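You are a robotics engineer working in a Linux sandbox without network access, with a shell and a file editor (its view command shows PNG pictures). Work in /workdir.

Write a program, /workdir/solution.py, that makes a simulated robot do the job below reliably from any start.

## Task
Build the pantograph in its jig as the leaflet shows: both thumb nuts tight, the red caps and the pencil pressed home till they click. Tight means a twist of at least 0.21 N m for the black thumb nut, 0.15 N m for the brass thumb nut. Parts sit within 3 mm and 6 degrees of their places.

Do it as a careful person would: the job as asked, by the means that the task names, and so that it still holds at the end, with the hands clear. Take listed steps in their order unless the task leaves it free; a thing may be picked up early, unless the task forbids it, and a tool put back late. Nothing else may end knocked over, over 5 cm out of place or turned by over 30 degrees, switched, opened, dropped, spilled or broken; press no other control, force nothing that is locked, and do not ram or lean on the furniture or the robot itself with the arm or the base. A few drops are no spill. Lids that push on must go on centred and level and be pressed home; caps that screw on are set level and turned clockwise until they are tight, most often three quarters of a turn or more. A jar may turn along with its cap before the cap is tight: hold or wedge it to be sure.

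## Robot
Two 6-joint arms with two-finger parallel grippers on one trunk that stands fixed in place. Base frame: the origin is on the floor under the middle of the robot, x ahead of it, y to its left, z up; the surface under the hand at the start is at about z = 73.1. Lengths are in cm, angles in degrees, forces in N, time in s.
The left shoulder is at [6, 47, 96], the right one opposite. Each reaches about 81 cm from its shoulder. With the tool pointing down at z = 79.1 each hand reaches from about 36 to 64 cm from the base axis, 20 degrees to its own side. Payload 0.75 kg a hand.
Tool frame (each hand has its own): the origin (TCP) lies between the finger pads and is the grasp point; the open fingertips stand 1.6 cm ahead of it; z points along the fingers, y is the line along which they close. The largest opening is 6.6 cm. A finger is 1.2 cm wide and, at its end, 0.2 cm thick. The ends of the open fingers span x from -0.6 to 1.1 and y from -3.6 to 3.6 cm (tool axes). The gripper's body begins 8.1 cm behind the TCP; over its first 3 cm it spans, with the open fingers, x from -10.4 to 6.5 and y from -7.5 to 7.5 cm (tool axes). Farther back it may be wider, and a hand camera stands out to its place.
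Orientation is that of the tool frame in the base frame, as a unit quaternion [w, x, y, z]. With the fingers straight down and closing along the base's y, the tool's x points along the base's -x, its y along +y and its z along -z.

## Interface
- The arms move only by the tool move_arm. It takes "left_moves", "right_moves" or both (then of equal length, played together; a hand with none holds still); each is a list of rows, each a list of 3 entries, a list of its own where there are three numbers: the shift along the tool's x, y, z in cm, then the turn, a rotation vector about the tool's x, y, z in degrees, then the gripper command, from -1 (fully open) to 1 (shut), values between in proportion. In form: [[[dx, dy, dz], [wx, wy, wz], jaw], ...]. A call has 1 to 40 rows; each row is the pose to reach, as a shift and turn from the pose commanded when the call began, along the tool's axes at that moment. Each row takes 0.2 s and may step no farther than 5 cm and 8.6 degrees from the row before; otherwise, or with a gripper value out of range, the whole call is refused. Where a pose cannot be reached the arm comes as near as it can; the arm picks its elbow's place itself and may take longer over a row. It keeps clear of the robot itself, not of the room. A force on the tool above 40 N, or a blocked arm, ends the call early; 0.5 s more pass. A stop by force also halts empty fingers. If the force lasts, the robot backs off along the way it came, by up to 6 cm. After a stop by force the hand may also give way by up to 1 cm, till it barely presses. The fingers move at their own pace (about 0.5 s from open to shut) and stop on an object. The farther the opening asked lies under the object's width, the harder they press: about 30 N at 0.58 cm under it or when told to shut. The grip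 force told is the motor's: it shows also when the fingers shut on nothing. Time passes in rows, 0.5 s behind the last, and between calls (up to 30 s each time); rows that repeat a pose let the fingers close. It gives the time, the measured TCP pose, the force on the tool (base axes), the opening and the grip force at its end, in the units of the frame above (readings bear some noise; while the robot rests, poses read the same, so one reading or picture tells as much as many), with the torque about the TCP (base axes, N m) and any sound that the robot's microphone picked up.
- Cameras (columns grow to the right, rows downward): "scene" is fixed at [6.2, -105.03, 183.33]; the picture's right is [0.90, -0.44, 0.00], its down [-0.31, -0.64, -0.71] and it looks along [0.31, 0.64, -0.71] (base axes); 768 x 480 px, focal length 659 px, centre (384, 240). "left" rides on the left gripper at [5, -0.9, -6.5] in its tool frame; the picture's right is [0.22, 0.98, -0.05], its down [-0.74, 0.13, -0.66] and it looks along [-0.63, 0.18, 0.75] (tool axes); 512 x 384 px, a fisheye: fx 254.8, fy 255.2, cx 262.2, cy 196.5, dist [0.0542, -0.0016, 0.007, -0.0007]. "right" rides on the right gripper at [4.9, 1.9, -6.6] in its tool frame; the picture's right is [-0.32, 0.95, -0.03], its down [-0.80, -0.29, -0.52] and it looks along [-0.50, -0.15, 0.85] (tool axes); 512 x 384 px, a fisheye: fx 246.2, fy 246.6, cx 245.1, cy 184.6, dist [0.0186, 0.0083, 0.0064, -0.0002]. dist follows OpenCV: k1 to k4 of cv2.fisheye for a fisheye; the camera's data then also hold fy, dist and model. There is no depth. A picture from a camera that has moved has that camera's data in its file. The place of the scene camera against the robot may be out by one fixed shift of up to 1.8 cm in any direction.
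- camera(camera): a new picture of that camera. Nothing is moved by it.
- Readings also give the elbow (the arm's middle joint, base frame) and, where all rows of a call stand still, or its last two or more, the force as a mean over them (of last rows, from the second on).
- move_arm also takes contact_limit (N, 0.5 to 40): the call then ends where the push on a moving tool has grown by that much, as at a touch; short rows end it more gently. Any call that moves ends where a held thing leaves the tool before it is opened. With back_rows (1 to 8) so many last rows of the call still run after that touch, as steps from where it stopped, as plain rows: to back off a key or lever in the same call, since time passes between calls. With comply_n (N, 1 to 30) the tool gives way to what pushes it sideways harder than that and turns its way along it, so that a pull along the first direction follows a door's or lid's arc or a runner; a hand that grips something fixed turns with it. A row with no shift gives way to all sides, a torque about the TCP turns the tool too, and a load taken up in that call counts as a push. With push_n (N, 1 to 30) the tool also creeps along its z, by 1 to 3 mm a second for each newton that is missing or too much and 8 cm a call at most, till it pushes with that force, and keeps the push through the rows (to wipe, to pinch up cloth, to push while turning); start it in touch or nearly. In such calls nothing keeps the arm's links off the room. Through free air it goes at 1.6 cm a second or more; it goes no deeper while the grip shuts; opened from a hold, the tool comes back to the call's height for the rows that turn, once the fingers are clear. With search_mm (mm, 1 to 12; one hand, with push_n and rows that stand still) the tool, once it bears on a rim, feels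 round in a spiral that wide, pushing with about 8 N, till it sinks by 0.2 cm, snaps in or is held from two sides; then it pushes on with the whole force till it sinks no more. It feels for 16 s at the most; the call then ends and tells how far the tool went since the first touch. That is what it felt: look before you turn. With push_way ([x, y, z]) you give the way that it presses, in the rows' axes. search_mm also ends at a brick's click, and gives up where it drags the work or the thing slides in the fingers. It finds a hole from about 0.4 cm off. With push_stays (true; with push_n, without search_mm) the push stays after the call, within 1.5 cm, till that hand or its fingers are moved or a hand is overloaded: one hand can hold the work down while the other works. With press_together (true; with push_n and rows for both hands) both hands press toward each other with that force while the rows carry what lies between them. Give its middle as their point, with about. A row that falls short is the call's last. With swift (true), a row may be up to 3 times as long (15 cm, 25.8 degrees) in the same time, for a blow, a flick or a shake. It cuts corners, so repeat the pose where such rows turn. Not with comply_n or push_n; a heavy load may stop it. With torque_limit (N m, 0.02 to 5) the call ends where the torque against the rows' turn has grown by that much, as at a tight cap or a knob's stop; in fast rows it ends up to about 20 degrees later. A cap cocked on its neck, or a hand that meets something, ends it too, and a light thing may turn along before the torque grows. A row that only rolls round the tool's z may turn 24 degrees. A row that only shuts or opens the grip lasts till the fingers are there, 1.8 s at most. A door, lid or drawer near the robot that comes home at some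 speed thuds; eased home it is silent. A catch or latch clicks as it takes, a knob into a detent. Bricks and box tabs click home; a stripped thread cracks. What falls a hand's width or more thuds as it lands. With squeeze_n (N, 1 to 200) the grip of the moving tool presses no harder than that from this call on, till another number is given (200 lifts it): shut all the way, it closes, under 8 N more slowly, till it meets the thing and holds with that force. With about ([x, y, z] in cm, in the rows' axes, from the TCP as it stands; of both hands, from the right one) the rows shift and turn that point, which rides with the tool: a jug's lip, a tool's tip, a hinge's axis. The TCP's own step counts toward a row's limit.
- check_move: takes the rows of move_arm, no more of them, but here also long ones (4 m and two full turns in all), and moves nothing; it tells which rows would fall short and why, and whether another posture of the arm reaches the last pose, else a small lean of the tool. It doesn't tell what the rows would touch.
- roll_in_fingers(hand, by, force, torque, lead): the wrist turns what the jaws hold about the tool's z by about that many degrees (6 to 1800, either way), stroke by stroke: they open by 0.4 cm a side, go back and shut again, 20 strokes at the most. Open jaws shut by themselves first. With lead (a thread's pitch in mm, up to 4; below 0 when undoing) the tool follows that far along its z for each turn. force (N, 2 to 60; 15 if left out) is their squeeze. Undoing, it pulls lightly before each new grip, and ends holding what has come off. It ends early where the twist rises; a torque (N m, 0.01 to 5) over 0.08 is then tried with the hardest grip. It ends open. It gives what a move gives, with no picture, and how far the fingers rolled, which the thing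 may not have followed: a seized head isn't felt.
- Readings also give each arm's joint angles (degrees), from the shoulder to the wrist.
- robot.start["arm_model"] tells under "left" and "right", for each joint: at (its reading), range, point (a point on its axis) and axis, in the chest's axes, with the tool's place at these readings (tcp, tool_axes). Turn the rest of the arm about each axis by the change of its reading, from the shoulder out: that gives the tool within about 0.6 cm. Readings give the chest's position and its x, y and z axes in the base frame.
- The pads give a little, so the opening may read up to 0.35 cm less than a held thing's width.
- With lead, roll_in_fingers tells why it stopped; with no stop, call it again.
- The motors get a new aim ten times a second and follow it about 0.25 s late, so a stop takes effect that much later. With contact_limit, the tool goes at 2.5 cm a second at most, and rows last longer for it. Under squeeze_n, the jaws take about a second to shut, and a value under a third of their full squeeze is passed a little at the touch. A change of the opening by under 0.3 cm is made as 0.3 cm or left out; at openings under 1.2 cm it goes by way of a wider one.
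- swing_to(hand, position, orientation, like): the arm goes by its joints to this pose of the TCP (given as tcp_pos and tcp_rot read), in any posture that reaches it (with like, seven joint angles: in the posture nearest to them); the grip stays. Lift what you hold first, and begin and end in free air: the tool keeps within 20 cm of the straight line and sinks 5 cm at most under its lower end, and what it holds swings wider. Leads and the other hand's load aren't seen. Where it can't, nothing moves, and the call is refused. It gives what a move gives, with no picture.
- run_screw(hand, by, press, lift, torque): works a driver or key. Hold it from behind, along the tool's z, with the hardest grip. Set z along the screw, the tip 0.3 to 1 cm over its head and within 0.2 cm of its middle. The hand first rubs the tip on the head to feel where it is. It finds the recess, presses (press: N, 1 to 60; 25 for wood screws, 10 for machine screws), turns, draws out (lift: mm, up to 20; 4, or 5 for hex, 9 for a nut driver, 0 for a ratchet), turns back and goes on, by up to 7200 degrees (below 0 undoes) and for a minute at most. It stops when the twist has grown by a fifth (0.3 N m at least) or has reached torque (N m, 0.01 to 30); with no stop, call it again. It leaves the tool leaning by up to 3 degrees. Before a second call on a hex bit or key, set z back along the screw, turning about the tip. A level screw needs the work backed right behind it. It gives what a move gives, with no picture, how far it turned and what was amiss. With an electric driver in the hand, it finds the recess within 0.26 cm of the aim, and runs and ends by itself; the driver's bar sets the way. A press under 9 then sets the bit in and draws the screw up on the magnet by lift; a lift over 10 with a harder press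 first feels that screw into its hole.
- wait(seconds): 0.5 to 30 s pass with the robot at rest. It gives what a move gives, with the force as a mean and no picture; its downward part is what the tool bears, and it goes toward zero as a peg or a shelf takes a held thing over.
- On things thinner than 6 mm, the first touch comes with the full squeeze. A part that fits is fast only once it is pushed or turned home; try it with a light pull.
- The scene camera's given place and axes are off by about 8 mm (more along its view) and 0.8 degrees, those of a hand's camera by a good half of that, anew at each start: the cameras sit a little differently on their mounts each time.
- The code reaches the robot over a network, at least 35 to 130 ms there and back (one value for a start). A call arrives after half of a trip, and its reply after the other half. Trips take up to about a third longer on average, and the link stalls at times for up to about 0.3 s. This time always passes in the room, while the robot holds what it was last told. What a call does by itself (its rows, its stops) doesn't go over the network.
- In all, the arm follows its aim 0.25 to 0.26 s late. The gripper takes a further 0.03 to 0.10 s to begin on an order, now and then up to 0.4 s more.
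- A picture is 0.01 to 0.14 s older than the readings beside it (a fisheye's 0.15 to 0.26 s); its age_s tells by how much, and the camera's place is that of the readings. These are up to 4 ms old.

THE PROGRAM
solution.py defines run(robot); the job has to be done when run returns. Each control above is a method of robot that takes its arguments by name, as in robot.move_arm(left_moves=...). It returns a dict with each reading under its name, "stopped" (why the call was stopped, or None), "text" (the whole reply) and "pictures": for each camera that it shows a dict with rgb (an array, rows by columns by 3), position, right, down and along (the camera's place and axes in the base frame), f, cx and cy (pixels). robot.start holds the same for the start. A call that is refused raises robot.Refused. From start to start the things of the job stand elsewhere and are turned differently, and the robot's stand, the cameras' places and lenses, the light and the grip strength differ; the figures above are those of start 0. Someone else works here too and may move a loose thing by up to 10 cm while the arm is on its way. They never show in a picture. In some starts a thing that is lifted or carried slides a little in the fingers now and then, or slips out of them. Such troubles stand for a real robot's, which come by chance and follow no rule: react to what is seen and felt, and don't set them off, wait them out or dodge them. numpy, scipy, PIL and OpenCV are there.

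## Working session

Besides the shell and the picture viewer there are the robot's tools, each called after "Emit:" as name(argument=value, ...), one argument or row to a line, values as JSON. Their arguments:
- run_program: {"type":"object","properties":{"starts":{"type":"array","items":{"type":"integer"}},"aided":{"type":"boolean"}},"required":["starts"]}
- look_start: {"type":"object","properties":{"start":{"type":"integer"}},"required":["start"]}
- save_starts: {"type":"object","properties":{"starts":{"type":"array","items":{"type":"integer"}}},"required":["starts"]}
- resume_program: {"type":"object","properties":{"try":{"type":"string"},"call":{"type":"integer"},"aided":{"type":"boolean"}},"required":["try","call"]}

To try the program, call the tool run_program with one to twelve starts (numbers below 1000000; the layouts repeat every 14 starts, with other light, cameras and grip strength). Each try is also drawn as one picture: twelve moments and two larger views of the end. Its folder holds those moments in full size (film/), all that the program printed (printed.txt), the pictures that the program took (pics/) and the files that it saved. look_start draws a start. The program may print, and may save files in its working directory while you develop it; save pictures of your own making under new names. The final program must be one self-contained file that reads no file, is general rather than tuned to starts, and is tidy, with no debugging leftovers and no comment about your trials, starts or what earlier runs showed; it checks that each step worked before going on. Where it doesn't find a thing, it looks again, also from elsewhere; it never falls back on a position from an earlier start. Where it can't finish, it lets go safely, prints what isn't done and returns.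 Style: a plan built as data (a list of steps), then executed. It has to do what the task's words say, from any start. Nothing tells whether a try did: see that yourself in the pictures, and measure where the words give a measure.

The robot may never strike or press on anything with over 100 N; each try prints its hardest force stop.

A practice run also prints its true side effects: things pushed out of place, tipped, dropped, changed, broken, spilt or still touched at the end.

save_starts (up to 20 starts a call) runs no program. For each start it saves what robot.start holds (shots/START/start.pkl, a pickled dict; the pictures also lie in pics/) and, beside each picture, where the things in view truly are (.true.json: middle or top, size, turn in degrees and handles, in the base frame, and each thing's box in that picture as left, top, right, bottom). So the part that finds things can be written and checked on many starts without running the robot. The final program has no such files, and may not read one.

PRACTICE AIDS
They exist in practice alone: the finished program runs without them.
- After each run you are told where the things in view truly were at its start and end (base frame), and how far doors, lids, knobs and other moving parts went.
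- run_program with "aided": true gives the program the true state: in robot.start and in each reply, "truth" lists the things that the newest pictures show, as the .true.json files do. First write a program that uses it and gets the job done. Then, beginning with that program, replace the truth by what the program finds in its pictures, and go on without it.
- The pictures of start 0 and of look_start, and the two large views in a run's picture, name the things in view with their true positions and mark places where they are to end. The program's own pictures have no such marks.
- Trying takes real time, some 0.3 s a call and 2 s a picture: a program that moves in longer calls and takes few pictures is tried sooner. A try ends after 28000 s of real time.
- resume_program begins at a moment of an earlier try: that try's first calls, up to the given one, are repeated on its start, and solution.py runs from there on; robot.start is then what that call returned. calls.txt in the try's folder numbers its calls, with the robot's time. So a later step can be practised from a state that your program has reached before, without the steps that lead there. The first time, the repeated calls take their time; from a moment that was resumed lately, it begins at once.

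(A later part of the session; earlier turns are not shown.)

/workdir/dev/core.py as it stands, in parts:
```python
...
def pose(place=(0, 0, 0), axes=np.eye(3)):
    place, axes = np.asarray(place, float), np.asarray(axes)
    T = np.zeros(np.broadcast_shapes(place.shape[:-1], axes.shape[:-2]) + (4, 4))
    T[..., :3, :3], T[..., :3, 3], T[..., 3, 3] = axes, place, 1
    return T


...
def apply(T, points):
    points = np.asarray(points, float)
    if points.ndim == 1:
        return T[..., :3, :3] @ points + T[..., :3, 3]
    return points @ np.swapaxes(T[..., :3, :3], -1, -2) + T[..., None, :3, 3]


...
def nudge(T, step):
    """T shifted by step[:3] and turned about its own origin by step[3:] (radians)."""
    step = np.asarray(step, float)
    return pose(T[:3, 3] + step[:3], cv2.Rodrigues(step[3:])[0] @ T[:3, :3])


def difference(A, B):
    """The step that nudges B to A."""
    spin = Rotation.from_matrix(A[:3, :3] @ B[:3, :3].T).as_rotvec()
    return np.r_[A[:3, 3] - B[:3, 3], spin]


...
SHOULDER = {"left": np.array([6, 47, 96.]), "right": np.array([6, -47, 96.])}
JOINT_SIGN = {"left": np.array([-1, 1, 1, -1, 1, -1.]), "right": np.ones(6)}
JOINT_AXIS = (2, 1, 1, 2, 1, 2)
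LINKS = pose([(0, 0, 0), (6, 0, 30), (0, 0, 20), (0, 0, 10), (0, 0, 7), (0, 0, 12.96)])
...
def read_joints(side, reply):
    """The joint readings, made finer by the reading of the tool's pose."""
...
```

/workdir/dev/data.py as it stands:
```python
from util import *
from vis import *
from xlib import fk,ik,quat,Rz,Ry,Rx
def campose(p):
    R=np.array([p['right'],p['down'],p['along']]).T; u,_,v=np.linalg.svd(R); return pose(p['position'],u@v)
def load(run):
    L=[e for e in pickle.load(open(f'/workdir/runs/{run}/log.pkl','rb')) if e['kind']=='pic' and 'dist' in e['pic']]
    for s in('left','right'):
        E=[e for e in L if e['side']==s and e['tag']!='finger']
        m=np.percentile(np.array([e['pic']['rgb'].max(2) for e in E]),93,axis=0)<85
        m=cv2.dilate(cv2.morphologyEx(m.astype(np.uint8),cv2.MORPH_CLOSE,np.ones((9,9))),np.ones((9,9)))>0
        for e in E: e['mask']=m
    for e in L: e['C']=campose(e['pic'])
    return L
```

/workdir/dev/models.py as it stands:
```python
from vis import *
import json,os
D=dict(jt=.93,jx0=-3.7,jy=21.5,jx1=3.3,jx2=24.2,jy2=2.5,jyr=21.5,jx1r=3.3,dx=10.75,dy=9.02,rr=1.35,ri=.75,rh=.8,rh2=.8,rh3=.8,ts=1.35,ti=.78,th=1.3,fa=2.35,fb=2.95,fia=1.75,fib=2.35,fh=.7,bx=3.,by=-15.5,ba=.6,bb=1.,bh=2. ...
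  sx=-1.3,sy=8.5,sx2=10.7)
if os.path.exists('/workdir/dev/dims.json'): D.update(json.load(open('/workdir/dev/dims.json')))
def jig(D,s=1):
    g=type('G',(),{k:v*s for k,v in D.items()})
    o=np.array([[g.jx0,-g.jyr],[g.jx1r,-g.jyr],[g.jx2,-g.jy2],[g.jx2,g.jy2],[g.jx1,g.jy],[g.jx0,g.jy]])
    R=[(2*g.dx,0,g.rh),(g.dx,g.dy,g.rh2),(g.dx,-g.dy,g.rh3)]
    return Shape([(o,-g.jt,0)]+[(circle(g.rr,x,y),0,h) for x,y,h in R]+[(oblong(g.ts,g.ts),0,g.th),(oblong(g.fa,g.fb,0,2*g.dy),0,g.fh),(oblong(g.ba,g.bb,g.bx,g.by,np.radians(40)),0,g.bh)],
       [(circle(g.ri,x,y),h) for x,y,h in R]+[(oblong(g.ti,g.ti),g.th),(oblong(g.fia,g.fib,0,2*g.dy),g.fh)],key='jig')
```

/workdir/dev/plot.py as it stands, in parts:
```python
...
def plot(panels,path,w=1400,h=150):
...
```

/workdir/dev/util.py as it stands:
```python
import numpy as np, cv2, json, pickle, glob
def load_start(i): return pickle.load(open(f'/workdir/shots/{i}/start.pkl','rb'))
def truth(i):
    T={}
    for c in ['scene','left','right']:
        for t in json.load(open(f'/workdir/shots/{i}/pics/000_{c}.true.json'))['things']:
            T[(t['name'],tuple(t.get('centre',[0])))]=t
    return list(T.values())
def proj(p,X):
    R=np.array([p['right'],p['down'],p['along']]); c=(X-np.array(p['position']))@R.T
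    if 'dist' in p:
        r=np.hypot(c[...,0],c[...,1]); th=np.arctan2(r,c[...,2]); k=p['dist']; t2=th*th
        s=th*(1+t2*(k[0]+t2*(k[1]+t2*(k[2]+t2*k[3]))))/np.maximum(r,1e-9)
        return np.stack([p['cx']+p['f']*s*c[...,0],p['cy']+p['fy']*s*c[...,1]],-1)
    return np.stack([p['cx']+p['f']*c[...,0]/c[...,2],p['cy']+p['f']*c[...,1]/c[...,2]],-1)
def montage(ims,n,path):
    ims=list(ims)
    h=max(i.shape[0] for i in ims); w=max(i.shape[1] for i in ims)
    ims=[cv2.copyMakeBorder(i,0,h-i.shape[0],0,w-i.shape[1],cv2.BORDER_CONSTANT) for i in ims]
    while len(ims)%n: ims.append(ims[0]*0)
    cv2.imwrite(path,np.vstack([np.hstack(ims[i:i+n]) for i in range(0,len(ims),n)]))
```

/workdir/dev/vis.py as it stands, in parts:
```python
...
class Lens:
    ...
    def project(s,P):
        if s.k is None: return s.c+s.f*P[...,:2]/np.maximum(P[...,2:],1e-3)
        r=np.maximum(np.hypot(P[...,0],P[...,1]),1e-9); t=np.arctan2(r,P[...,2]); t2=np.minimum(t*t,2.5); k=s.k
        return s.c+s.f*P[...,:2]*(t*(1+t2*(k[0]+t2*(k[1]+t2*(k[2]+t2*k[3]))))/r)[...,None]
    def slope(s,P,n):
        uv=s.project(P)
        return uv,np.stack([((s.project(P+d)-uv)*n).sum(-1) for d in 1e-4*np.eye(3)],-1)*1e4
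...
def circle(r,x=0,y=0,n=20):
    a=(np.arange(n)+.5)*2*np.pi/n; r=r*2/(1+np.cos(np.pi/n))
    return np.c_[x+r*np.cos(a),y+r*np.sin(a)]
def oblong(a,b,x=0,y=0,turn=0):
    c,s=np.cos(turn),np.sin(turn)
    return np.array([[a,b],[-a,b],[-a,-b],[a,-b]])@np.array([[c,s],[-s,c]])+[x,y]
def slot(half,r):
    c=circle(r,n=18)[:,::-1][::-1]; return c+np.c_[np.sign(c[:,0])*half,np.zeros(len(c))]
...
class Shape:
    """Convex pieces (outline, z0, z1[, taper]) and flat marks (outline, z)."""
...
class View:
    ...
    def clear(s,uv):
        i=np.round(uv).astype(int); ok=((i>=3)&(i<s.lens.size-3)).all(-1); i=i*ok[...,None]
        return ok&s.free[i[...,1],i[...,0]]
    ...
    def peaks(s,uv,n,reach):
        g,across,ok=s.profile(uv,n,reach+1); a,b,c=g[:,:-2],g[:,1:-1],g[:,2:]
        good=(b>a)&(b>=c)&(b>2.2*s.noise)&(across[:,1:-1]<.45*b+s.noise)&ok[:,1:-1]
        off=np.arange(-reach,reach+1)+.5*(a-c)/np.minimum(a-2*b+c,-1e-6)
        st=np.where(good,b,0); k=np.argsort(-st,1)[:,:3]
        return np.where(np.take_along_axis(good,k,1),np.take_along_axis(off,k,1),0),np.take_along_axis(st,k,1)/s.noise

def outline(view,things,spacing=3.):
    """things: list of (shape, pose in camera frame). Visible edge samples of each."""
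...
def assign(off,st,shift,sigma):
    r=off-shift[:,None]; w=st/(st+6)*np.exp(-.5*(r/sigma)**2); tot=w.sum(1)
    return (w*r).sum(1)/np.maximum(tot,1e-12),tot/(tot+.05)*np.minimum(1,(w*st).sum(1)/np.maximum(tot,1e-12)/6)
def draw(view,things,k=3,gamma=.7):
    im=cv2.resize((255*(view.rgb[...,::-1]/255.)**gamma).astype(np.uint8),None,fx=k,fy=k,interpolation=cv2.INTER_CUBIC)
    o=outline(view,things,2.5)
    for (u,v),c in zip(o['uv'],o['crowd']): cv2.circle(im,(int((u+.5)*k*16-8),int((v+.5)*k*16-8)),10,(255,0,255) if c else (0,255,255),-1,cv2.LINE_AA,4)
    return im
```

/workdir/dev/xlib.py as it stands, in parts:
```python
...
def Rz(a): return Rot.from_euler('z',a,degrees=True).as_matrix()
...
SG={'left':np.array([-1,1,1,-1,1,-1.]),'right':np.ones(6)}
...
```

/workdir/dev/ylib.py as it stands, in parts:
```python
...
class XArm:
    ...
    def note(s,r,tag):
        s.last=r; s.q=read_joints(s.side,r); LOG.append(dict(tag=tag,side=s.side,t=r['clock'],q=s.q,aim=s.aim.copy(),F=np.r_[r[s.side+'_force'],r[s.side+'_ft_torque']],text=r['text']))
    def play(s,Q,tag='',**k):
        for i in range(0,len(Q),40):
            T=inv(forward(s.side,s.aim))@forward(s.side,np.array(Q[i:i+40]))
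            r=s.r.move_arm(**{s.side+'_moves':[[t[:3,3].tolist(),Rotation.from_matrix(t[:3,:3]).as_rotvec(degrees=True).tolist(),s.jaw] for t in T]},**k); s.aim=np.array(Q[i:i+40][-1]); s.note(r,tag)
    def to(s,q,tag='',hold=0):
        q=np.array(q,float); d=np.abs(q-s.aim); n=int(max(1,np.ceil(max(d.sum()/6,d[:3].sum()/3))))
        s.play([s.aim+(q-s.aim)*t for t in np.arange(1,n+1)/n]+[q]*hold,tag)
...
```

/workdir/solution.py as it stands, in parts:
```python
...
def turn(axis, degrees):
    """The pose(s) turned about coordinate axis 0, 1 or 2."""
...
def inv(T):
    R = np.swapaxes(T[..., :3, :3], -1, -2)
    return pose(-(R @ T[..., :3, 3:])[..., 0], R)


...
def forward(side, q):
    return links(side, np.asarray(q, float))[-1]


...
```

View /workdir/tmp/a.png

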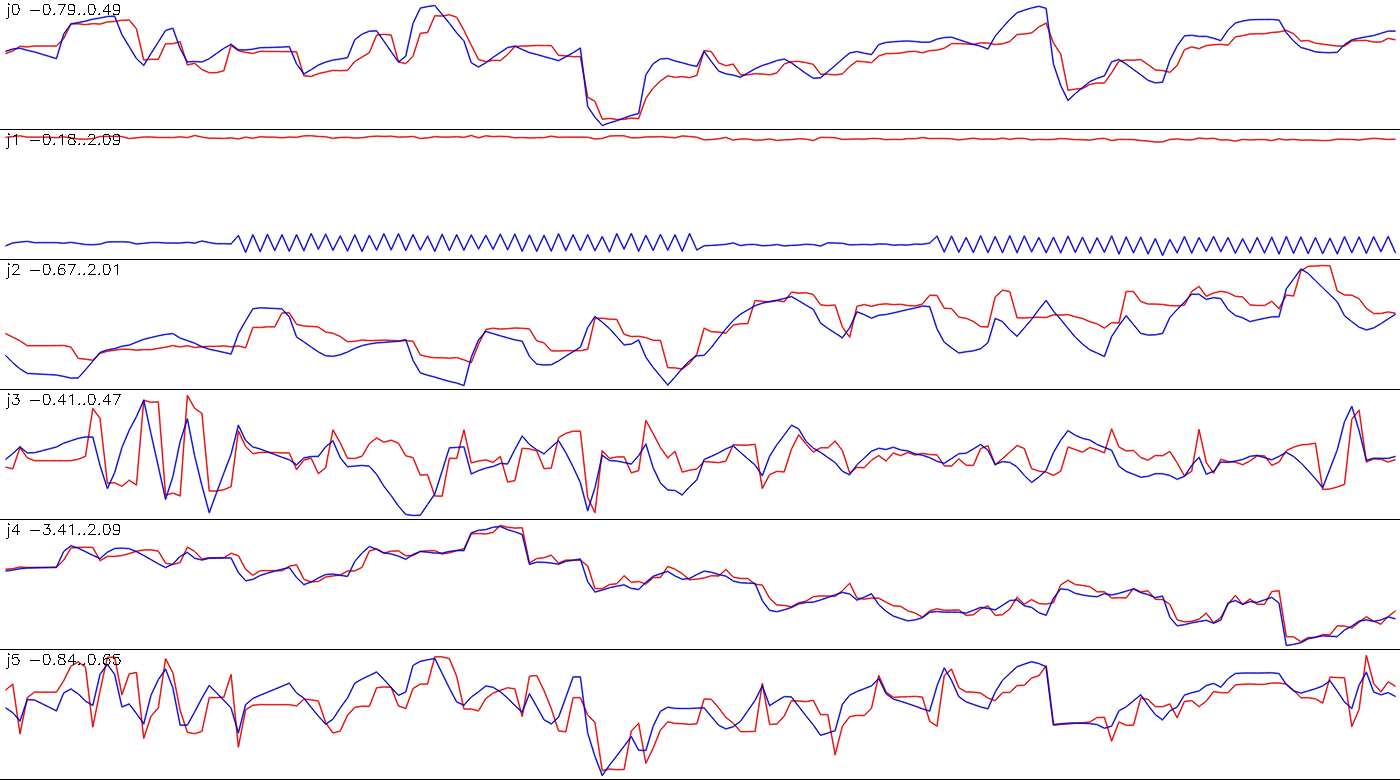

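```bash
cd /workdir/dev; cat > x6.py <<'E'
def main(robot):
    b=XArm(robot,'left',(-10,-5,100,0,60,0.)); a=XArm(robot,'right'); I=np.eye(6); rng=np.random.default_rng(1)
    for kw in(dict(comply_n=30),dict(swift=True)):
        q=np.array([42.3,60.2,30.1,0,40.3,.2]); a=XArm(robot,'right',q-I[1]*10); a.to(q+I[1]*1.5); a.to(q)
        for j in(0,2,3,4):
            for k in list(range(1,6))+list(range(4,-6,-1))+list(range(-4,1)): a.play([q+I[j]*k*.15],'j%d'%j,**kw)
        print(a.last['text'][-300:])
    q=np.array([42.3,70,22.1,0,35.3,.2]); a=XArm(robot,'right',q-I[1]*10); a.to(q)
    for over in(.2,.4,.8,1.5,3):
        def go(q):
            T=inv(go.T)@forward('right',q)@turn(1,over)
            r=robot.move_arm(right_moves=[[T[:3,3].tolist(),Rotation.from_matrix(T[:3,:3]).as_rotvec(degrees=True).tolist(),-1]]); a.aim=q; a.note(r,'o%s'%over)
            go.T=go.T@T
            if 'measured one' in r['text']: go.T=forward('right',a.q); go.n+=1
        a=XArm(robot,'right',q-I[1]*.5); go.T=forward('right',a.aim); go.n=0
        for j in(0,2):
            for k in list(range(1,6))+list(range(4,-6,-1))+list(range(-4,1)): go(q+I[j]*k*.15)
        print(over,go.n,[l for l in a.last['text'].split('\n') if not l.startswith(('left','right_','clock','chest'))])
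E
cat ../src/00* ../src/10* ylib.py x6.py > ../solution.py
```

```text
(no output)
```

Emit:
run_program(
  starts=[25],
  aided=true,
)

```text
start 25: the program ran to its end; ended at 293 s after 375 calls; force stops 0; side effects: none; picture: runs/014_start25/film.png
truly, at the start (base frame, cm): anchor block middle [52.0, -32.8, 74.5], turned -82.0 degrees; tracer pin middle [49.0, -42.7, 74.8], turned 95.0 degrees; pivot pin middle [37.2, -33.4, 74.8], turned 135.0 degrees; pivot pin middle [39.7, -38.0, 74.8], turned -46.0 degrees; pivot pin middle [39.6, -43.3, 74.8], turned 36.0 degrees; anchor bar middle [71.9, 31.9, 74.3], turned 178.0 degrees; pencil bar middle [70.8, 28.1, 75.0], turned 178.0 degrees; short bar middle [65.7, 23.2, 74.3], turned -8.0 degrees; short bar middle [64.5, 18.9, 74.3], turned -15.0 degrees; black thumb nut middle [54.9, -38.8, 73.8], turned -80.0 degrees; brass thumb nut middle [48.3, -38.5, 73.8], turned 26.0 degrees; pivot cap middle [41.4, -33.6, 73.8], turned -92.0 degrees; pivot cap middle [43.3, -39.3, 73.8], turned 64.0 degrees; pivot cap middle [43.1, -44.1, 73.8], turned -60.0 degrees; green pencil middle [55.3, -42.1, 77.7], turned -175.0 degrees; parts board middle [46.5, -37.0, 75.0], turned -85.0 degrees
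truly, at the end (base frame, cm): anchor block middle [52.0, -32.8, 74.5], turned -82.0 degrees; tracer pin middle [49.0, -42.7, 74.8], turned 95.0 degrees; pivot pin middle [37.2, -33.4, 74.8], turned 135.0 degrees; pivot pin middle [39.7, -38.0, 74.8], turned -46.0 degrees; anchor bar middle [71.9, 31.9, 74.3], turned 178.0 degrees; pencil bar middle [70.8, 28.1, 75.0], turned 178.0 degrees; short bar middle [65.7, 23.2, 74.3], turned -8.0 degrees; short bar middle [64.5, 18.9, 74.3], turned -15.0 degrees; black thumb nut middle [54.9, -38.8, 73.8], turned -80.0 degrees; brass thumb nut middle [48.3, -38.5, 73.8], turned 26.0 degrees; pivot cap middle [41.4, -33.6, 73.8], turned -92.0 degrees; pivot cap middle [43.3, -39.3, 73.8], turned 64.0 degrees; pivot cap middle [43.1, -44.1, 73.8], turned -60.0 degrees; green pencil middle [55.3, -42.1, 77.7], turned -175.0 degrees; leaflet middle [80.6, -9.1, 86.2], turned -104.0 degrees; parts board middle [72.4, 25.5, 73.3], turned -91.0 degrees
ht_grip_width: 6.6
right_grasp_force: 0.2
right_joint angles: [42.0, 62.8, 0.0, 30.0, 0.6, 40.3, -0.6]
right_elbow: [27.9, -27.29, 104.42]
right joints allow a turn about the tool's z of: [170.0, -170.0]
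chest position: [0.0, 0.0, 96.0]
chest axes: [[1.0, 0.0, 0.0], [0.0, 1.0, 0.0], [0.0, 0.0, 1.0]]
ght_grip_width: 6.6
right_grasp_force: 0.1
right_joint angles: [42.2, 62.4, 0.0, 30.3, -0.3, 40.2, 0.5]
right_elbow: [27.7, -27.32, 104.6]
right joints allow a turn about the tool's z of: [170.0, -170.0]
chest position: [0.0, 0.0, 96.0]
chest axes: [[1.0, 0.0, 0.0], [0.0, 1.0, 0.0], [0.0, 0.0, 1.0]]
0.2 0 ["right joints allow a turn about the tool's z of: [170.0, -170.0]"]
0.4 0 ["right joints allow a turn about the tool's z of: [170.0, -170.0]"]
0.8 0 ["right joints allow a turn about the tool's z of: [0.0, 0.0]"]
1.5 0 ["right joints allow a turn about the tool's z of: [170.0, -170.0]"]
3 0 ["right joints allow a turn about the tool's z of: [170.0, -170.0]"]
```

```bash
cd /workdir/dev; python3 - <<'E'
import pickle; from plot import *
np.set_printoptions(precision=2,suppress=True,linewidth=200)
L=[e for e in pickle.load(open('../runs/014_start25/log.pkl','rb'))[2:] if e['tag'] not in('','swing')]
ref=lambda i:L[19 if i<160 else 179]['aim']
Q=np.array([e['q']-ref(i) for i,e in enumerate(L)]); A=np.array([e['aim']-ref(i) for i,e in enumerate(L)]); t=np.arange(len(L))
plot([(f'j{j}',[(t,Q[:,j]),(t,A[:,j])]) for j in range(6)],'../tmp/a.png',h=130)
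E
```

```text
(no output)
```

View /workdir/tmp/a.png

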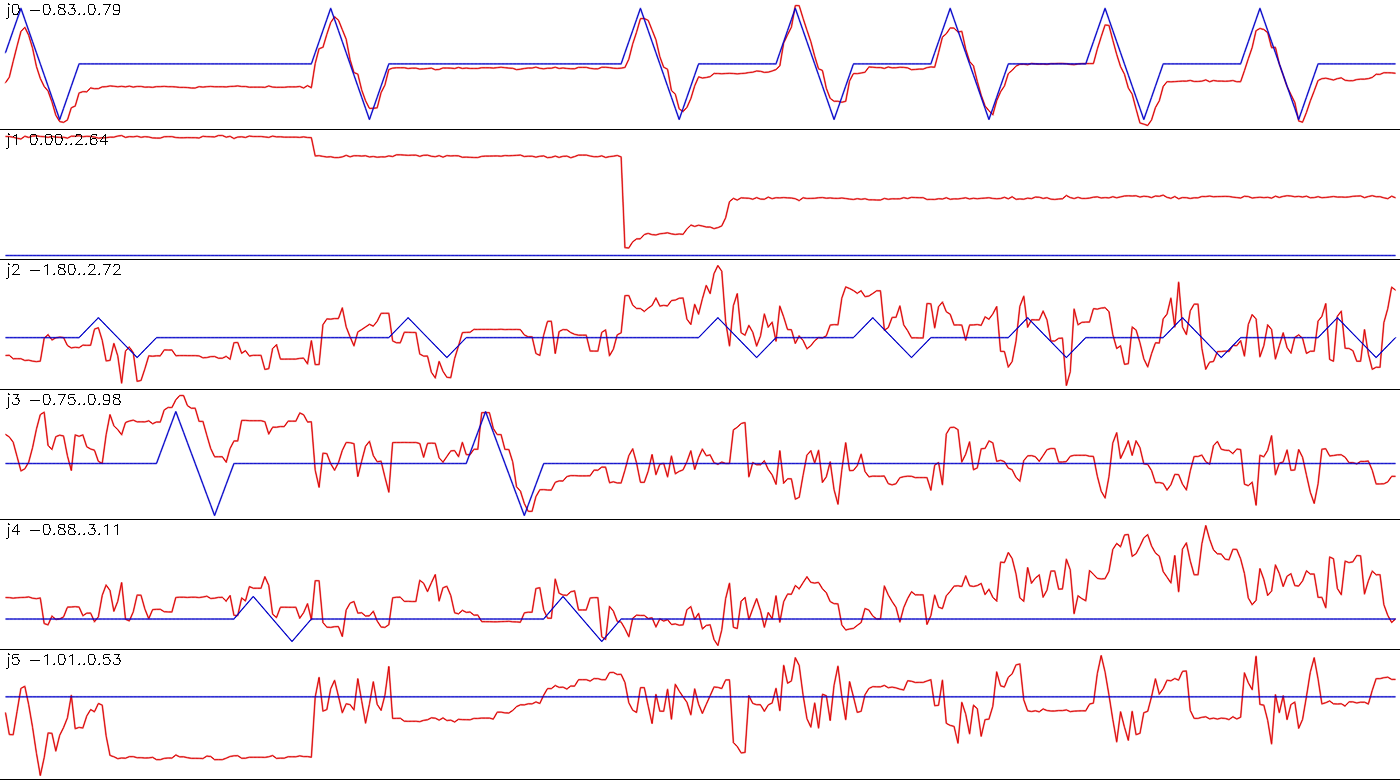

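```bash
cd /workdir/dev
cat >> models.py <<'E'
for k,v in dict(kx=2.28,ky=1.66,kh=1.46,kr=.4,kz=2.85,kt=.6, tq=.728,t0=.6,t1=1.46,tr=.29,tz=3.33,tt=.6, pr=.695,ph=1.46,ps=.29,pz=3.45,pt=.6, nr=1.61,nh=1.56,ni=.42,mr=1.25,mh=1.56,mi=.33,cr=.8,cz=1.36,ct=.85,ch=1.46,
  er=.42,ec=.65,e0=4.1,e1=5.0,eh=8.77,ur=.65,uh=4.56,hq=1.39,hh=1.2,bw=.975,bt=.615,br=.35,q1=7.,q2=-7.,bra=.45,brb=.45,brs=.35,or_=.975,oi=.5,oh=2.07,ktop=3.04,ttop=3.51,ptop=3.675).items(): D.setdefault(k,v)
def gon(r,n,ph=0):
    a=(np.arange(n)+ph)*2*np.pi/n; return np.c_[r*np.cos(a),r*np.sin(a)]
def part(name,D,s=1):
    g=type('G',(),{k:v*s for k,v in D.items()}); L=14.03*s
    P={'anchor block':lambda:([(oblong(g.kx,g.ky),0,g.kh),(circle(g.kr),g.kh,g.kz),(circle(g.kr),g.kz,g.ktop,D['kt'])],[]),
     'tracer pin':lambda:([(oblong(g.tq,g.tq),g.t0,g.t1),(circle(g.tr),g.t1,g.tz),(circle(g.tr),g.tz,g.ttop,D['tt'])],[]),
     'pivot pin':lambda:([(circle(g.pr),0,g.ph),(circle(g.ps),g.ph,g.pz),(circle(g.ps),g.pz,g.ptop,D['pt'])],[]),
     'black thumb nut':lambda:([(circle(g.nr),0,g.nh)],[(circle(g.ni),g.nh)]),
     'brass thumb nut':lambda:([(circle(g.mr),0,g.mh)],[(circle(g.mi),g.mh)]),
     'pivot cap':lambda:([(circle(g.cr),0,g.cz),(circle(g.cr),g.cz,g.ch,D['ct'])],[]),
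     'green pencil':lambda:([(circle(g.ec),g.e0,g.e1),(circle(g.er),g.e1,g.eh)],[]),
     'tube':lambda:([(circle(g.ur),0,g.uh)],[]),
     'holder':lambda:([(oblong(g.hq,g.hq),0,g.hh)],[]),
     'anchor bar':lambda:([(slot(L,g.bw),0,g.bt)],[(circle(r,x),g.bt) for r,x in((g.bra,-L),(g.br,g.q2),(g.br,0),(g.br,g.q1),(g.brb,L))]),
     'pencil bar':lambda:([(slot(L,g.bw),0,g.bt),(circle(g.or_,L),g.bt,g.oh)],[(circle(r,x),g.bt) for r,x in((g.br,-L),(g.br,g.q2),(g.br,0),(g.br,g.q1))]+[(circle(g.oi,L),g.oh)]),
     'short bar':lambda:([(slot(L/2,g.bw),0,g.bt)],[(circle(g.brs,x),g.bt) for x in(-L/2,L/2)])}
    return Shape(*P[name](),key=name)
E
cat > fit3.py <<'E'
from data import *
from models import *
from xlib import SG
import core,sys
np.set_printoptions(precision=2,suppress=True,linewidth=200)
K=pickle.load(open('kin2.pkl','rb')); RES={}; OUT={}
keys=[k for k in D if k in 'kx ky kh kr kz kt tq t1 tr tz tt pr ph ps pz pt nr nh ni mr mh mi cr cz ct ch er ec e0 e1 ur uh hq hh bw bt br q1 q2 bra brb brs or_ oi oh'.split()]
for run in K:
    T0=truth(int(run.split('start')[1])); s=[t for t in T0 if t['name']=='anchor bar'][0]['size'][0]/30
    E=[e for e in load(run) if e['tag'] not in('jig','finger')]
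    for t in [t for e in E for t in e['truth']]:
        if not any(t['centre']==u['centre'] for u in T0): T0.append(t)
    zb=[t for t in T0 if t['name']=='pivot cap'][0]['foot_top_z'][0]; O=[]
    for t in T0:
        if t['name'] in('parts board','leaflet','large compass'): continue
        O.append([t['name'],pose([*t['centre'][:2],t['foot_top_z'][0]],Rz(t['yaw']))])
        if t['name'] in('tracer pin','green pencil'): O.append(['tube' if 'pencil' in t['name'] else 'holder',pose([*t['centre'][:2],zb],Rz(t['yaw']))])
    O0=[o[1] for o in O]; Dn=dict(D)
    for e in E:
        k=K[run][e['side']]; e['T']=e['T0']=core.forward(e['side'],core.read_joints(e['side'],e['r'])+k['off'])@k['HE']; e['v']=View(e['pic'],e['mask'])
    for it,sig in enumerate([4,3,3,2,2,2,1.5,1.5,1.5,1.5,1.2,1.2,1,1,.8,.8,.8]):
        S={n:part(n,Dn,s) for n,_ in O}; dP={n:np.stack([(part(n,{**Dn,k:Dn[k]+1e-3},s).P-S[n].P)*1e3 for k in keys],-1) for n in S} if it==0 else dP
        n=len(keys); m=n+6*len(O); H=np.zeros((m+6*len(E),)*2); g=np.zeros(len(H)); H[:n,:n]=np.eye(n)*(100 if it>5 else 1e9)
        def prior(k,d,sd): ix=np.arange(k,k+6); H[ix,ix]+=1/np.square(sd); g[ix]-=d/np.square(sd)
        for j,o in enumerate(O): prior(n+6*j,core.difference(o[1],O0[j]),[.1,.1,.03]+[.05 if o[0] in('green pencil','tracer pin') else .001]*2+[.02])
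        for j,e in enumerate(E):
            prior(m+6*j,core.difference(e['T'],e['T0']),[.06]*3+[.003]*3)
            v=e['v']; Ci=inv(e['T']); o=outline(v,[(S[a],Ci@T) for a,T in O],2)
            for k,(a,T) in enumerate(O):
                sel=o['who']==k; i=o['i'][sel]
                if not len(i): continue
                P=apply(T,S[a].P[i]); uv,b=v.lens.slope(apply(Ci,P),o['n'][sel]); b=b@Ci[:3,:3]
                off,st=v.peaks(uv,o['n'][sel],int(2.5*sig+1)); r,w=assign(off,st,0*uv[:,0],sig); w=w*np.where(o['crowd'][sel],.1,1)/sig**2
                A=np.c_[np.einsum('ni,nik->nk',b@T[:3,:3],dP[a][i]),b,np.cross(P-T[:3,3],b),-b,-np.cross(P-e['T'][:3,3],b)]
                ix=np.r_[:n,n+6*k:n+6*k+6,m+6*j:m+6*j+6]; H[np.ix_(ix,ix)]+=A.T@(A*w[:,None]); g[ix]+=A.T@(w*r)
        d=np.linalg.solve(H,g)
        for k,x in zip(keys,d): Dn[k]+=x
        for j,o in enumerate(O): o[1]=nudge(o[1],d[n+6*j:n+6*j+6])
        for j,e in enumerate(E): e['T']=nudge(e['T'],d[m+6*j:m+6*j+6])
    RES[run]=Dn; print(run,'cam',np.std([core.difference(e['T'],e['T0']) for e in E],0)*[10,10,10,57,57,57],'parts',np.mean([core.difference(o[1],b) for o,b in zip(O,O0)],0)[:3])
    OUT[run]=dict(s=s,O=O,T=[e['T'] for e in E],D=Dn)
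    if run.endswith('25'):
        ims=[]
        for a,T in O:
            if a in('tube','holder'): continue
            for x in([-14*s,14*s] if a in('anchor bar','pencil bar') else [7*s] if a=='short bar' else [0]):
                c=apply(T,[x,0,S[a].P[:,2].mean()]); best=[(np.linalg.norm(c-e['T'][:3,3]),j) for j,e in enumerate(E) if e['v'].clear(e['v'].lens.project(apply(inv(e['T']),c))+np.array([[0,0],[20,20],[-20,-20]])).all()]
                if not best: continue
                dist,j=min(best); e=E[j]; uv=e['v'].lens.project(apply(inv(e['T']),c))
                ims.append(cv2.getRectSubPix(draw(e['v'],[(S[b],inv(e['T'])@U) for b,U in O],3),(250,250),tuple(np.round(uv*3))))
        montage(ims,6,'../tmp/a.png')
print('  '.join(f"{k} {[round(float(RES[r][k]),2) for r in RES]}" for k in keys))
pickle.dump(OUT,open('fit3.pkl','wb'))
E
time python3 fit3.py
```

```text
009_start25 cam [1.14 0.41 0.4  0.13 0.14 0.07] parts [-0.09  0.38  0.02]
009_start18 cam [1.41 1.74 1.48 0.22 0.19 0.38] parts [-0.04 -0.27 -0.01]
009_start6 cam [0.7  1.08 0.87 0.28 0.25 0.29] parts [0.22 0.33 0.02]
kx [2.28, 2.35, 2.28]  ky [1.67, 1.69, 1.65]  kh [1.41, 1.35, 1.36]  kr [0.35, 0.32, 0.36]  kz [3.02, 2.99, 2.95]  kt [0.78, 0.1, 0.5]  tq [0.73, 0.75, 0.81]  t1 [1.22, 0.98, 1.21]  tr [0.26, 0.11, 0.23]  tz [3.36, 3.15, 3.1]  tt [0.1, 0.46, 0.47]  pr [0.74, 0.72, 0.63]  ph [1.34, 1.3, 1.14]  ps [0.31, 0.24, 0.28]  pz [3.48, 3.45, 3.34]  pt [0.33, 0.49, 0.74]  nr [1.63, 1.57, 1.6]  nh [1.19, 1.43, 1.16]  ni [0.42, 0.92, 0.4]  mr [1.27, 1.28, 1.26]  mh [1.11, 1.22, 1.16]  mi [0.31, 0.8, 0.3]  cr [0.83, 0.75, 0.83]  cz [1.22, 1.3, 1.2]  ct [0.86, 0.59, 0.74]  ch [1.38, 1.6, 1.4]  er [0.37, 0.33, 0.35]  ec [0.67, 0.64, 0.67]  e0 [4.08, 3.91, 4.14]  e1 [5.52, 5.14, 4.79]  ur [0.77, 0.3, 0.76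]  uh [4.69, 5.01, 4.6]  hq [1.41, 1.39, 1.39]  hh [1.14, 1.1, 1.12]  bw [1.0, 0.99, 0.99]  bt [0.58, 0.58, 0.59]  br [0.35, 0.35, 0.35]  q1 [6.94, 7.31, 6.91]  q2 [-6.87, -6.97, -7.04]  bra [0.43, 0.47, 0.44]  brb [0.36, 0.36, 0.36]  brs [0.37, 0.36, 0.38]  or_ [0.81, 0.77, 0.78]  oi [0.6, 0.42, 0.41]  oh [2.0, 2.06, 2.08]
real	0m26.909s
user	0m35.994s
sys	0m0.568s
```

View /workdir/tmp/a.png

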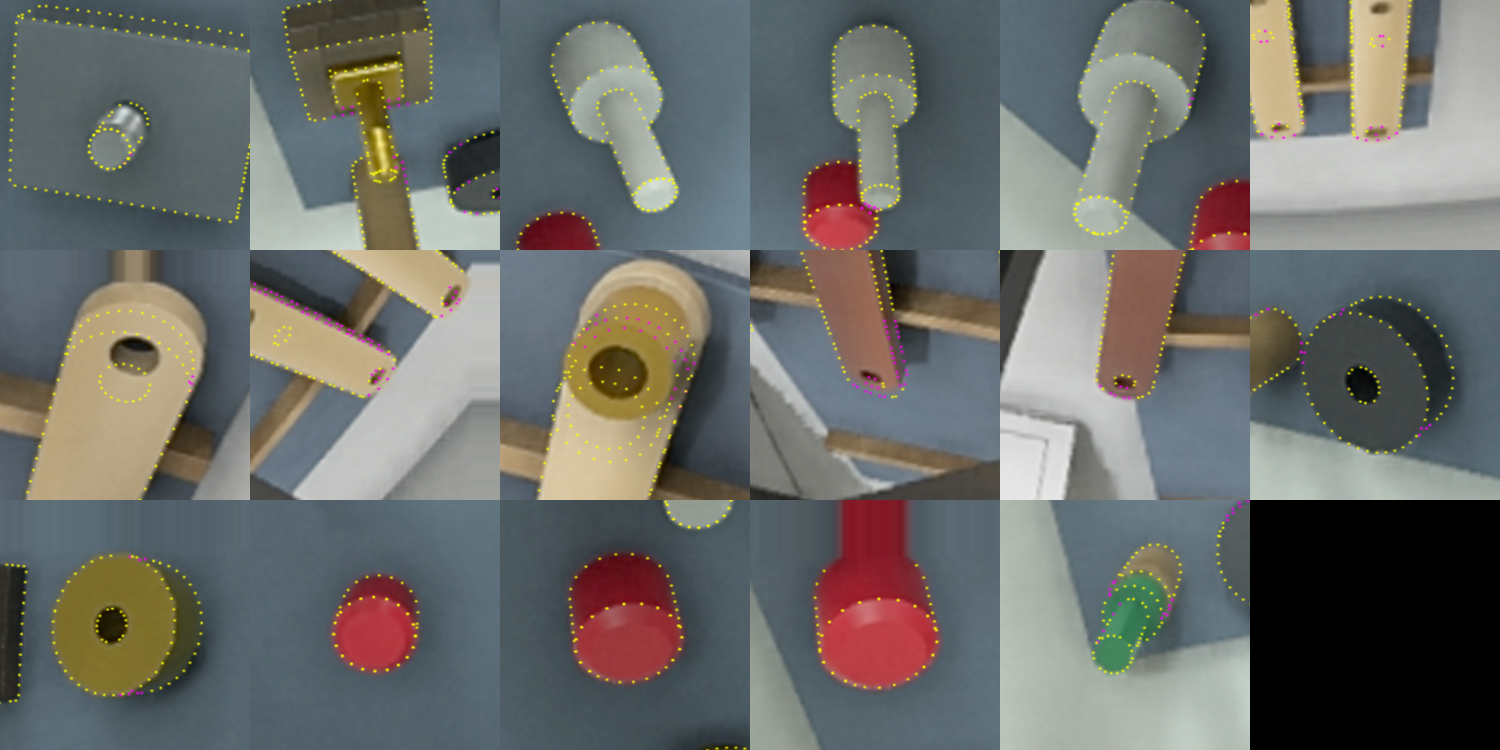

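```bash
cd /workdir/dev; python3 - <<'E'
s=open('fit3.py').read()
s=s.replace("    for it,sig in enumerate([4,3,3,2,2,2,","""    for o in O:
        sh=part(o[0],Dn,s); G=np.array(list(__import__('itertools').product(np.arange(-.9,.91,.06),np.arange(-.9,.91,.06),np.arange(-.6,.61,.1)))); sc=0
        for e in E:
            v=e['v']; Ci=inv(e['T'])
            if np.linalg.norm((Ci@o[1])[:3,3])>30: continue
            u=outline(v,[(sh,Ci@o[1])],12 if 'bar' in o[0] else 5)
            if len(u['i'])<10: continue
            uv=v.lens.project(apply(Ci,apply(o[1],sh.P[u['i']])[None]+G[:,None])).astype(np.float32)
            g=np.linalg.norm(cv2.remap(v.gx,uv,None,1)*u['n'][:,:1]+cv2.remap(v.gy,uv,None,1)*u['n'][:,1:],axis=2)/v.noise; sc=sc+(g/(g+10)).sum(1)
        d=G[np.argmax(sc)]; print(o[0],o[1][:2,3],d); o[1]=nudge(o[1],np.r_[d,0,0,0])
    O0=[o[1] for o in O]; continue
    for it,sig in enumerate([4,3,3,2,2,2,""")
open('fit3b.py','w').write(s[:s.index("print('  '")])
E
time python3 fit3b.py
```

```text
anchor block [ 52.  -32.8] [-0.12  0.54  0.1 ]
tracer pin [ 49.  -42.7] [-0.    0.48 -0.  ]
holder [ 49.  -42.7] [-0.06  0.48  0.1 ]
pivot pin [ 37.2 -33.4] [-0.06  0.3   0.2 ]
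pivot pin [ 39.7 -38. ] [-0.    0.36  0.1 ]
pivot pin [ 39.6 -43.3] [0.06 0.3  0.2 ]
anchor bar [71.9 31.9] [-0.9   0.72 -0.  ]
pencil bar [70.8 28.1] [-0.6   0.66 -0.  ]
short bar [65.7 23.2] [-0.72  0.6  -0.  ]
short bar [64.5 18.9] [-0.66  0.66 -0.  ]
black thumb nut [ 54.9 -38.8] [0.06 0.48 0.1 ]
brass thumb nut [ 48.3 -38.5] [0.06 0.48 0.1 ]
pivot cap [ 41.4 -33.6] [-0.06  0.3  -0.  ]
pivot cap [ 43.3 -39.3] [-0.    0.42 -0.  ]
pivot cap [ 43.1 -44.1] [ 0.06  0.42 -0.  ]
green pencil [ 55.3 -42.1] [-0.06  0.48  0.1 ]
tube [ 55.3 -42.1] [-0.    0.48  0.1 ]
anchor block [ 70.5 -39.8] [-0.6 -0.9 -0.2]
tracer pin [ 60.6 -51.8] [-0.72 -0.84 -0.3 ]
holder [ 60.6 -51.8] [-0.78 -0.84 -0.1 ]
pivot pin [ 52.8 -38.1] [-0.54 -0.72 -0.  ]
pivot pin [ 51.5 -41. ] [-0.54 -0.72 -0.  ]
pivot pin [ 51.2 -45.8] [-0.6  -0.72 -0.  ]
anchor bar [52.6 37.8] [ 0.42 -0.66  0.1 ]
pencil bar [53.8 33.3] [ 0.3  -0.72  0.1 ]
short bar [47.8 26.1] [ 0.24 -0.6   0.1 ]
short bar [47.9 21.5] [ 0.3  -0.66 -0.  ]
black thumb nut [ 65.5 -49.3] [-0.72 -0.9  -0.1 ]
brass thumb nut [ 60.8 -43.9] [-0.66 -0.78 -0.1 ]
pivot cap [ 58.2 -37.6] [-0.54 -0.78 -0.2 ]
pivot cap [ 54.8 -44. ] [-0.66 -0.72 -0.2 ]
pivot cap [ 54.9 -50.9] [-0.72 -0.72 -0.2 ]
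green pencil [ 66.9 -53.8] [-0.72 -0.84 -0.1 ]
tube [ 66.9 -53.8] [-0.72 -0.84 -0.1 ]
anchor block [ 61.2 -28.2] [0.54 0.66 0.1 ]
tracer pin [ 60.3 -40.1] [ 0.78  0.66 -0.  ]
holder [ 60.3 -40.1] [ 0.78  0.66 -0.  ]
pivot pin [ 43.7 -32. ] [0.66 0.54 0.1 ]
pivot pin [ 46.3 -38.7] [0.66 0.54 0.1 ]
pivot pin [ 49.  -41.3] [0.66 0.48 0.1 ]
anchor bar [52.8 40.9] [-0.12  0.48 -0.  ]
pencil bar [51.9 35.5] [-0.24  0.66  0.1 ]
short bar [44.6 32.2] [-0.    0.54  0.1 ]
short bar [43.1 27.1] [0.06 0.48 0.1 ]
black thumb nut [ 65.5 -33.5] [0.6  0.72 0.1 ]
brass thumb nut [ 58.6 -33.7] [0.66 0.66 0.1 ]
pivot cap [ 49.  -29.7] [ 0.6   0.54 -0.1 ]
pivot cap [ 50.2 -36.5] [ 0.6  0.6 -0.1]
pivot cap [ 55.1 -43.4] [ 0.72  0.6  -0.  ]
green pencil [ 66.7 -37.6] [0.72 0.72 0.2 ]
tube [ 66.7 -37.6] [0.72 0.72 0.1 ]
real	0m45.523s
user	0m46.721s
sys	0m1.517s
```

```bash
cd /workdir/dev; cat > kin3.py <<'E'
import pickle
from core import *
import core
np.set_printoptions(precision=2,suppress=True,linewidth=200)
F=pickle.load(open('kin1.pkl','rb'))
for name,ex in(('none',[0]*8),('base',[.5,.5,.5,0,0,0,0,0]),('base+tilt',[.5,.5,.5,.01,.01,0,0,0]),('links',[0,0,0,0,0,.5,.5,.5]),('all',[.5,.5,.5,.01,.01,.5,.5,.5])):
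  print('==',name)
  for run in F:
    W=F[run]['W']; E=[e for e in F[run]['E'] if e['qq'][1]<.35]; G={}
    for s in SHOULDER:
        e=[e for e in E if e['side']==s]
        G[s]=(np.array([x['q']*JOINT_SIGN[s] for x in e]),np.array([x['T'] for x in e]),np.array([np.linalg.cholesky(np.linalg.inv(np.linalg.inv(x['H'])+np.diag([.02]*3+[.001]*3)**2)).T for x in e]),e[0]['HE'])
    def err(x,s):
        y=x[6:].reshape(2,-1)[int(s=='right')]; q,T,S,HE=G[s]; q=q+y[:6]
        C=inv(nudge(W,x[:6]))@nudge(pose(SHOULDER[s]),np.r_[y[12:17],0]); Lk=LINKS.copy(); Lk[0,0,3]+=y[17]; Lk[1,2,3]+=y[18]; Lk[2,2,3]+=y[19]
        for j,a in enumerate(JOINT_AXIS): C=C@turn(a,q[:,j])@Lk[j]
        C=C@nudge(HE,y[6:12]); return np.c_[T[:,:3,3]-C[:,:3,3],Rotation.from_matrix(T[:,:3,:3]@C[:,:3,:3].transpose(0,2,1)).as_rotvec()]
    pr=np.r_[5,5,5,1e-4,1e-4,1,np.tile(np.r_[[3]*6,[.5]*3,[.01]*3,np.array(ex)+1e-6],2)]
    r=least_squares(lambda u:np.r_[np.concatenate([(G[s][2]@err(u*pr,s)[...,None]).ravel() for s in G]),u],np.zeros(len(pr))); x=r.x*pr; sd=np.sqrt(np.diag(np.linalg.inv(r.jac.T@r.jac)))*pr
    R=np.vstack([err(x,s) for s in G]); print(run,'cost',round(r.cost),len(E),'mm',R[:,:3].std(0)*10,'deg',np.degrees(R[:,3:].std(0)),'W',nudge(W,x[:6])[:3,3])
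    if name!='none':
      for y in x[6:].reshape(2,-1): print('    off',y[:6],'he',y[6:9],'base',y[12:15],np.degrees(y[15:17]),'links',y[17:])
print(sd[6:26])
E
time python3 kin3.py
```

```text
== none
009_start25 cost 124 56 mm [0.29 0.41 0.32] deg [0.1  0.11 0.05] W [45.54 -4.75 73.44]
009_start18 cost 230 54 mm [0.4  0.38 0.42] deg [0.08 0.09 0.06] W [46.25 -9.31 73.85]
009_start6 cost 145 58 mm [0.26 0.33 0.42] deg [0.09 0.08 0.05] W [45.69 -3.12 73.3 ]
== base
009_start25 cost 121 56 mm [0.28 0.4  0.32] deg [0.1  0.11 0.04] W [45.52 -4.79 73.42]
    off [ 1.12 -0.17  0.35 -1.3   2.6  -1.09] he [ 0.29 -0.2  -0.61] base [0.04 0.03 0.04] [-0.  0.] links [ 0. -0. -0.]
    off [ 0.99  0.14 -0.26 -0.98  0.04 -1.87] he [-0.21  0.01 -0.12] base [-0.04 -0.04 -0.04] [0. 0.] links [ 0.  0. -0.]
009_start18 cost 225 54 mm [0.38 0.38 0.42] deg [0.08 0.09 0.06] W [46.22 -9.29 73.83]
    off [-0.36 -0.23  0.3  -1.47 -2.02 -1.84] he [-0.3   0.35  0.43] base [-0.01  0.06  0.03] [-0.  0.] links [ 0. -0.  0.]
    off [-0.    0.6  -0.52 -2.3   2.28 -0.05] he [-0.32  0.46  0.08] base [ 0.01 -0.05 -0.03] [-0. -0.] links [-0. -0.  0.]
009_start6 cost 139 58 mm [0.25 0.32 0.41] deg [0.09 0.07 0.05] W [45.71 -3.12 73.32]
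    off [-0.3   0.12 -0.18  2.71  0.64  1.33] he [-0.15  0.09  0.52] base [ 0.   -0.03 -0.08] [ 0. -0.] links [0. 0. 0.]
    off [ 0.63 -0.09  0.03 -0.01 -2.26  1.73] he [-0.09  0.18 -0.91] base [-0.01  0.03  0.08] [0. 0.] links [ 0. -0.  0.]
== base+tilt
009_start25 cost 110 56 mm [0.28 0.39 0.33] deg [0.09 0.11 0.04] W [45.53 -4.81 73.41]
    off [ 1.12  0.41  0.31 -1.27  2.56 -1.09] he [ 0.29 -0.2  -0.61] base [0.04 0.03 0.06] [-0.4  -0.35] links [ 0. -0. -0.]
    off [ 0.97  0.13 -0.26 -1.01  0.05 -1.88] he [-0.21  0.01 -0.12] base [-0.04 -0.04 -0.06] [0.03 0.03] links [ 0. -0. -0.]
009_start18 cost 130 54 mm [0.31 0.28 0.38] deg [0.06 0.08 0.05] W [46.25 -9.28 73.84]
    off [-0.26 -0.47  0.25 -1.26 -1.93 -1.7 ] he [-0.3   0.35  0.43] base [-0.01  0.03 -0.  ] [-0.12  0.44] links [-0.  0.  0.]
    off [-0.02  0.65 -0.5  -2.18  2.26 -0.03] he [-0.32  0.46  0.11] base [ 0.01 -0.01  0.  ] [-0.11 -0.16] links [ 0. -0.  0.]
009_start6 cost 114 58 mm [0.23 0.28 0.38] deg [0.07 0.06 0.05] W [45.72 -3.12 73.31]
    off [-0.3   0.1  -0.17  2.66  0.63  1.31] he [-0.15  0.09  0.53] base [ 0.   -0.04 -0.07] [ 0.07 -0.03] links [ 0. -0.  0.]
    off [ 0.6   0.25 -0.03 -0.1  -2.26  1.68] he [-0.09  0.18 -0.94] base [-0.01  0.03  0.07] [ 0.33 -0.1 ] links [ 0. -0.  0.]
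== links
009_start25 cost 109 56 mm [0.27 0.41 0.3 ] deg [0.1  0.12 0.04] W [45.49 -4.57 73.4 ]
    off [ 1.29 -0.24  0.41 -1.29  2.59 -1.1 ] he [ 0.29 -0.2  -0.63] base [-0.  0.  0.] [-0.  0.] links [-0.07 -0.08 -0.05]
    off [ 1.17  0.17 -0.27 -0.98  0.03 -1.86] he [-0.21  0.01 -0.1 ] base [ 0. -0. -0.] [0. 0.] links [ 0.06 -0.    0.03]
009_start18 cost 217 54 mm [0.39 0.39 0.38] deg [0.08 0.09 0.06] W [46.22 -9.31 73.75]
    off [-0.33 -0.2   0.29 -1.48 -2.04 -1.8 ] he [-0.3   0.36  0.44] base [ 0.  0. -0.] [-0.  0.] links [-0.08  0.01  0.03]
    off [-0.06  0.66 -0.56 -2.3   2.26 -0.09] he [-0.32  0.46  0.07] base [-0. -0.  0.] [-0. -0.] links [-0.06 -0.08  0.08]
009_start6 cost 136 58 mm [0.26 0.33 0.4 ] deg [0.09 0.07 0.05] W [45.73 -3.19 73.28]
    off [-0.34  0.17 -0.16  2.7   0.59  1.33] he [-0.15  0.09  0.56] base [ 0. -0. -0.] [ 0. -0.] links [ 0.06 -0.02  0.05]
    off [ 0.6  -0.19  0.13 -0.01 -2.26  1.74] he [-0.09  0.18 -0.94] base [-0.  0.  0.] [0. 0.] links [ 0.11 -0.07 -0.05]
== all
009_start25 cost 103 56 mm [0.26 0.39 0.31] deg [0.09 0.11 0.04] W [45.57 -4.65 73.38]
    off [ 1.22  0.26  0.39 -1.27  2.53 -1.09] he [ 0.29 -0.21 -0.6 ] base [0.04 0.07 0.08] [-0.32 -0.27] links [ 0.02 -0.09 -0.02]
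    off [ 1.09  0.36 -0.26 -1.01  0.05 -1.87] he [-0.21  0.01 -0.11] base [-0.04 -0.07 -0.08] [ 0.18 -0.16] links [ 0.15 -0.    0.01]
009_start18 cost 116 54 mm [0.31 0.26 0.36] deg [0.06 0.08 0.05] W [46.31 -9.25 73.75]
    off [-0.24 -0.4   0.26 -1.26 -1.92 -1.7 ] he [-0.3   0.34  0.43] base [-0.01  0.09 -0.09] [-0.18  0.39] links [ 0.06 -0.   -0.  ]
    off [ 0.01  0.9  -0.58 -2.18  2.24 -0.02] he [-0.33  0.46  0.14] base [ 0.01 -0.07  0.1 ] [-0.02 -0.27] links [-0.01 -0.04  0.13]
009_start6 cost 107 58 mm [0.23 0.28 0.36] deg [0.07 0.06 0.05] W [45.79 -3.18 73.28]
    off [-0.33  0.32 -0.13  2.66  0.62  1.32] he [-0.15  0.09  0.54] base [ 0.    0.03 -0.08] [-0.1  -0.21] links [ 0.17 -0.02  0.01]
    off [ 0.56  0.3   0.06 -0.1  -2.29  1.68] he [-0.09  0.18 -0.93] base [-0.01 -0.03  0.08] [ 0.39 -0.17] links [ 0.14 -0.07 -0.02]
[0.42 0.17 0.07 0.03 0.05 0.56 0.01 0.05 0.02 0.   0.   0.01 0.49 0.35 0.36 0.   0.   0.09 0.03 0.04]
real	0m2.703s
user	0m5.194s
sys	0m0.036s
```

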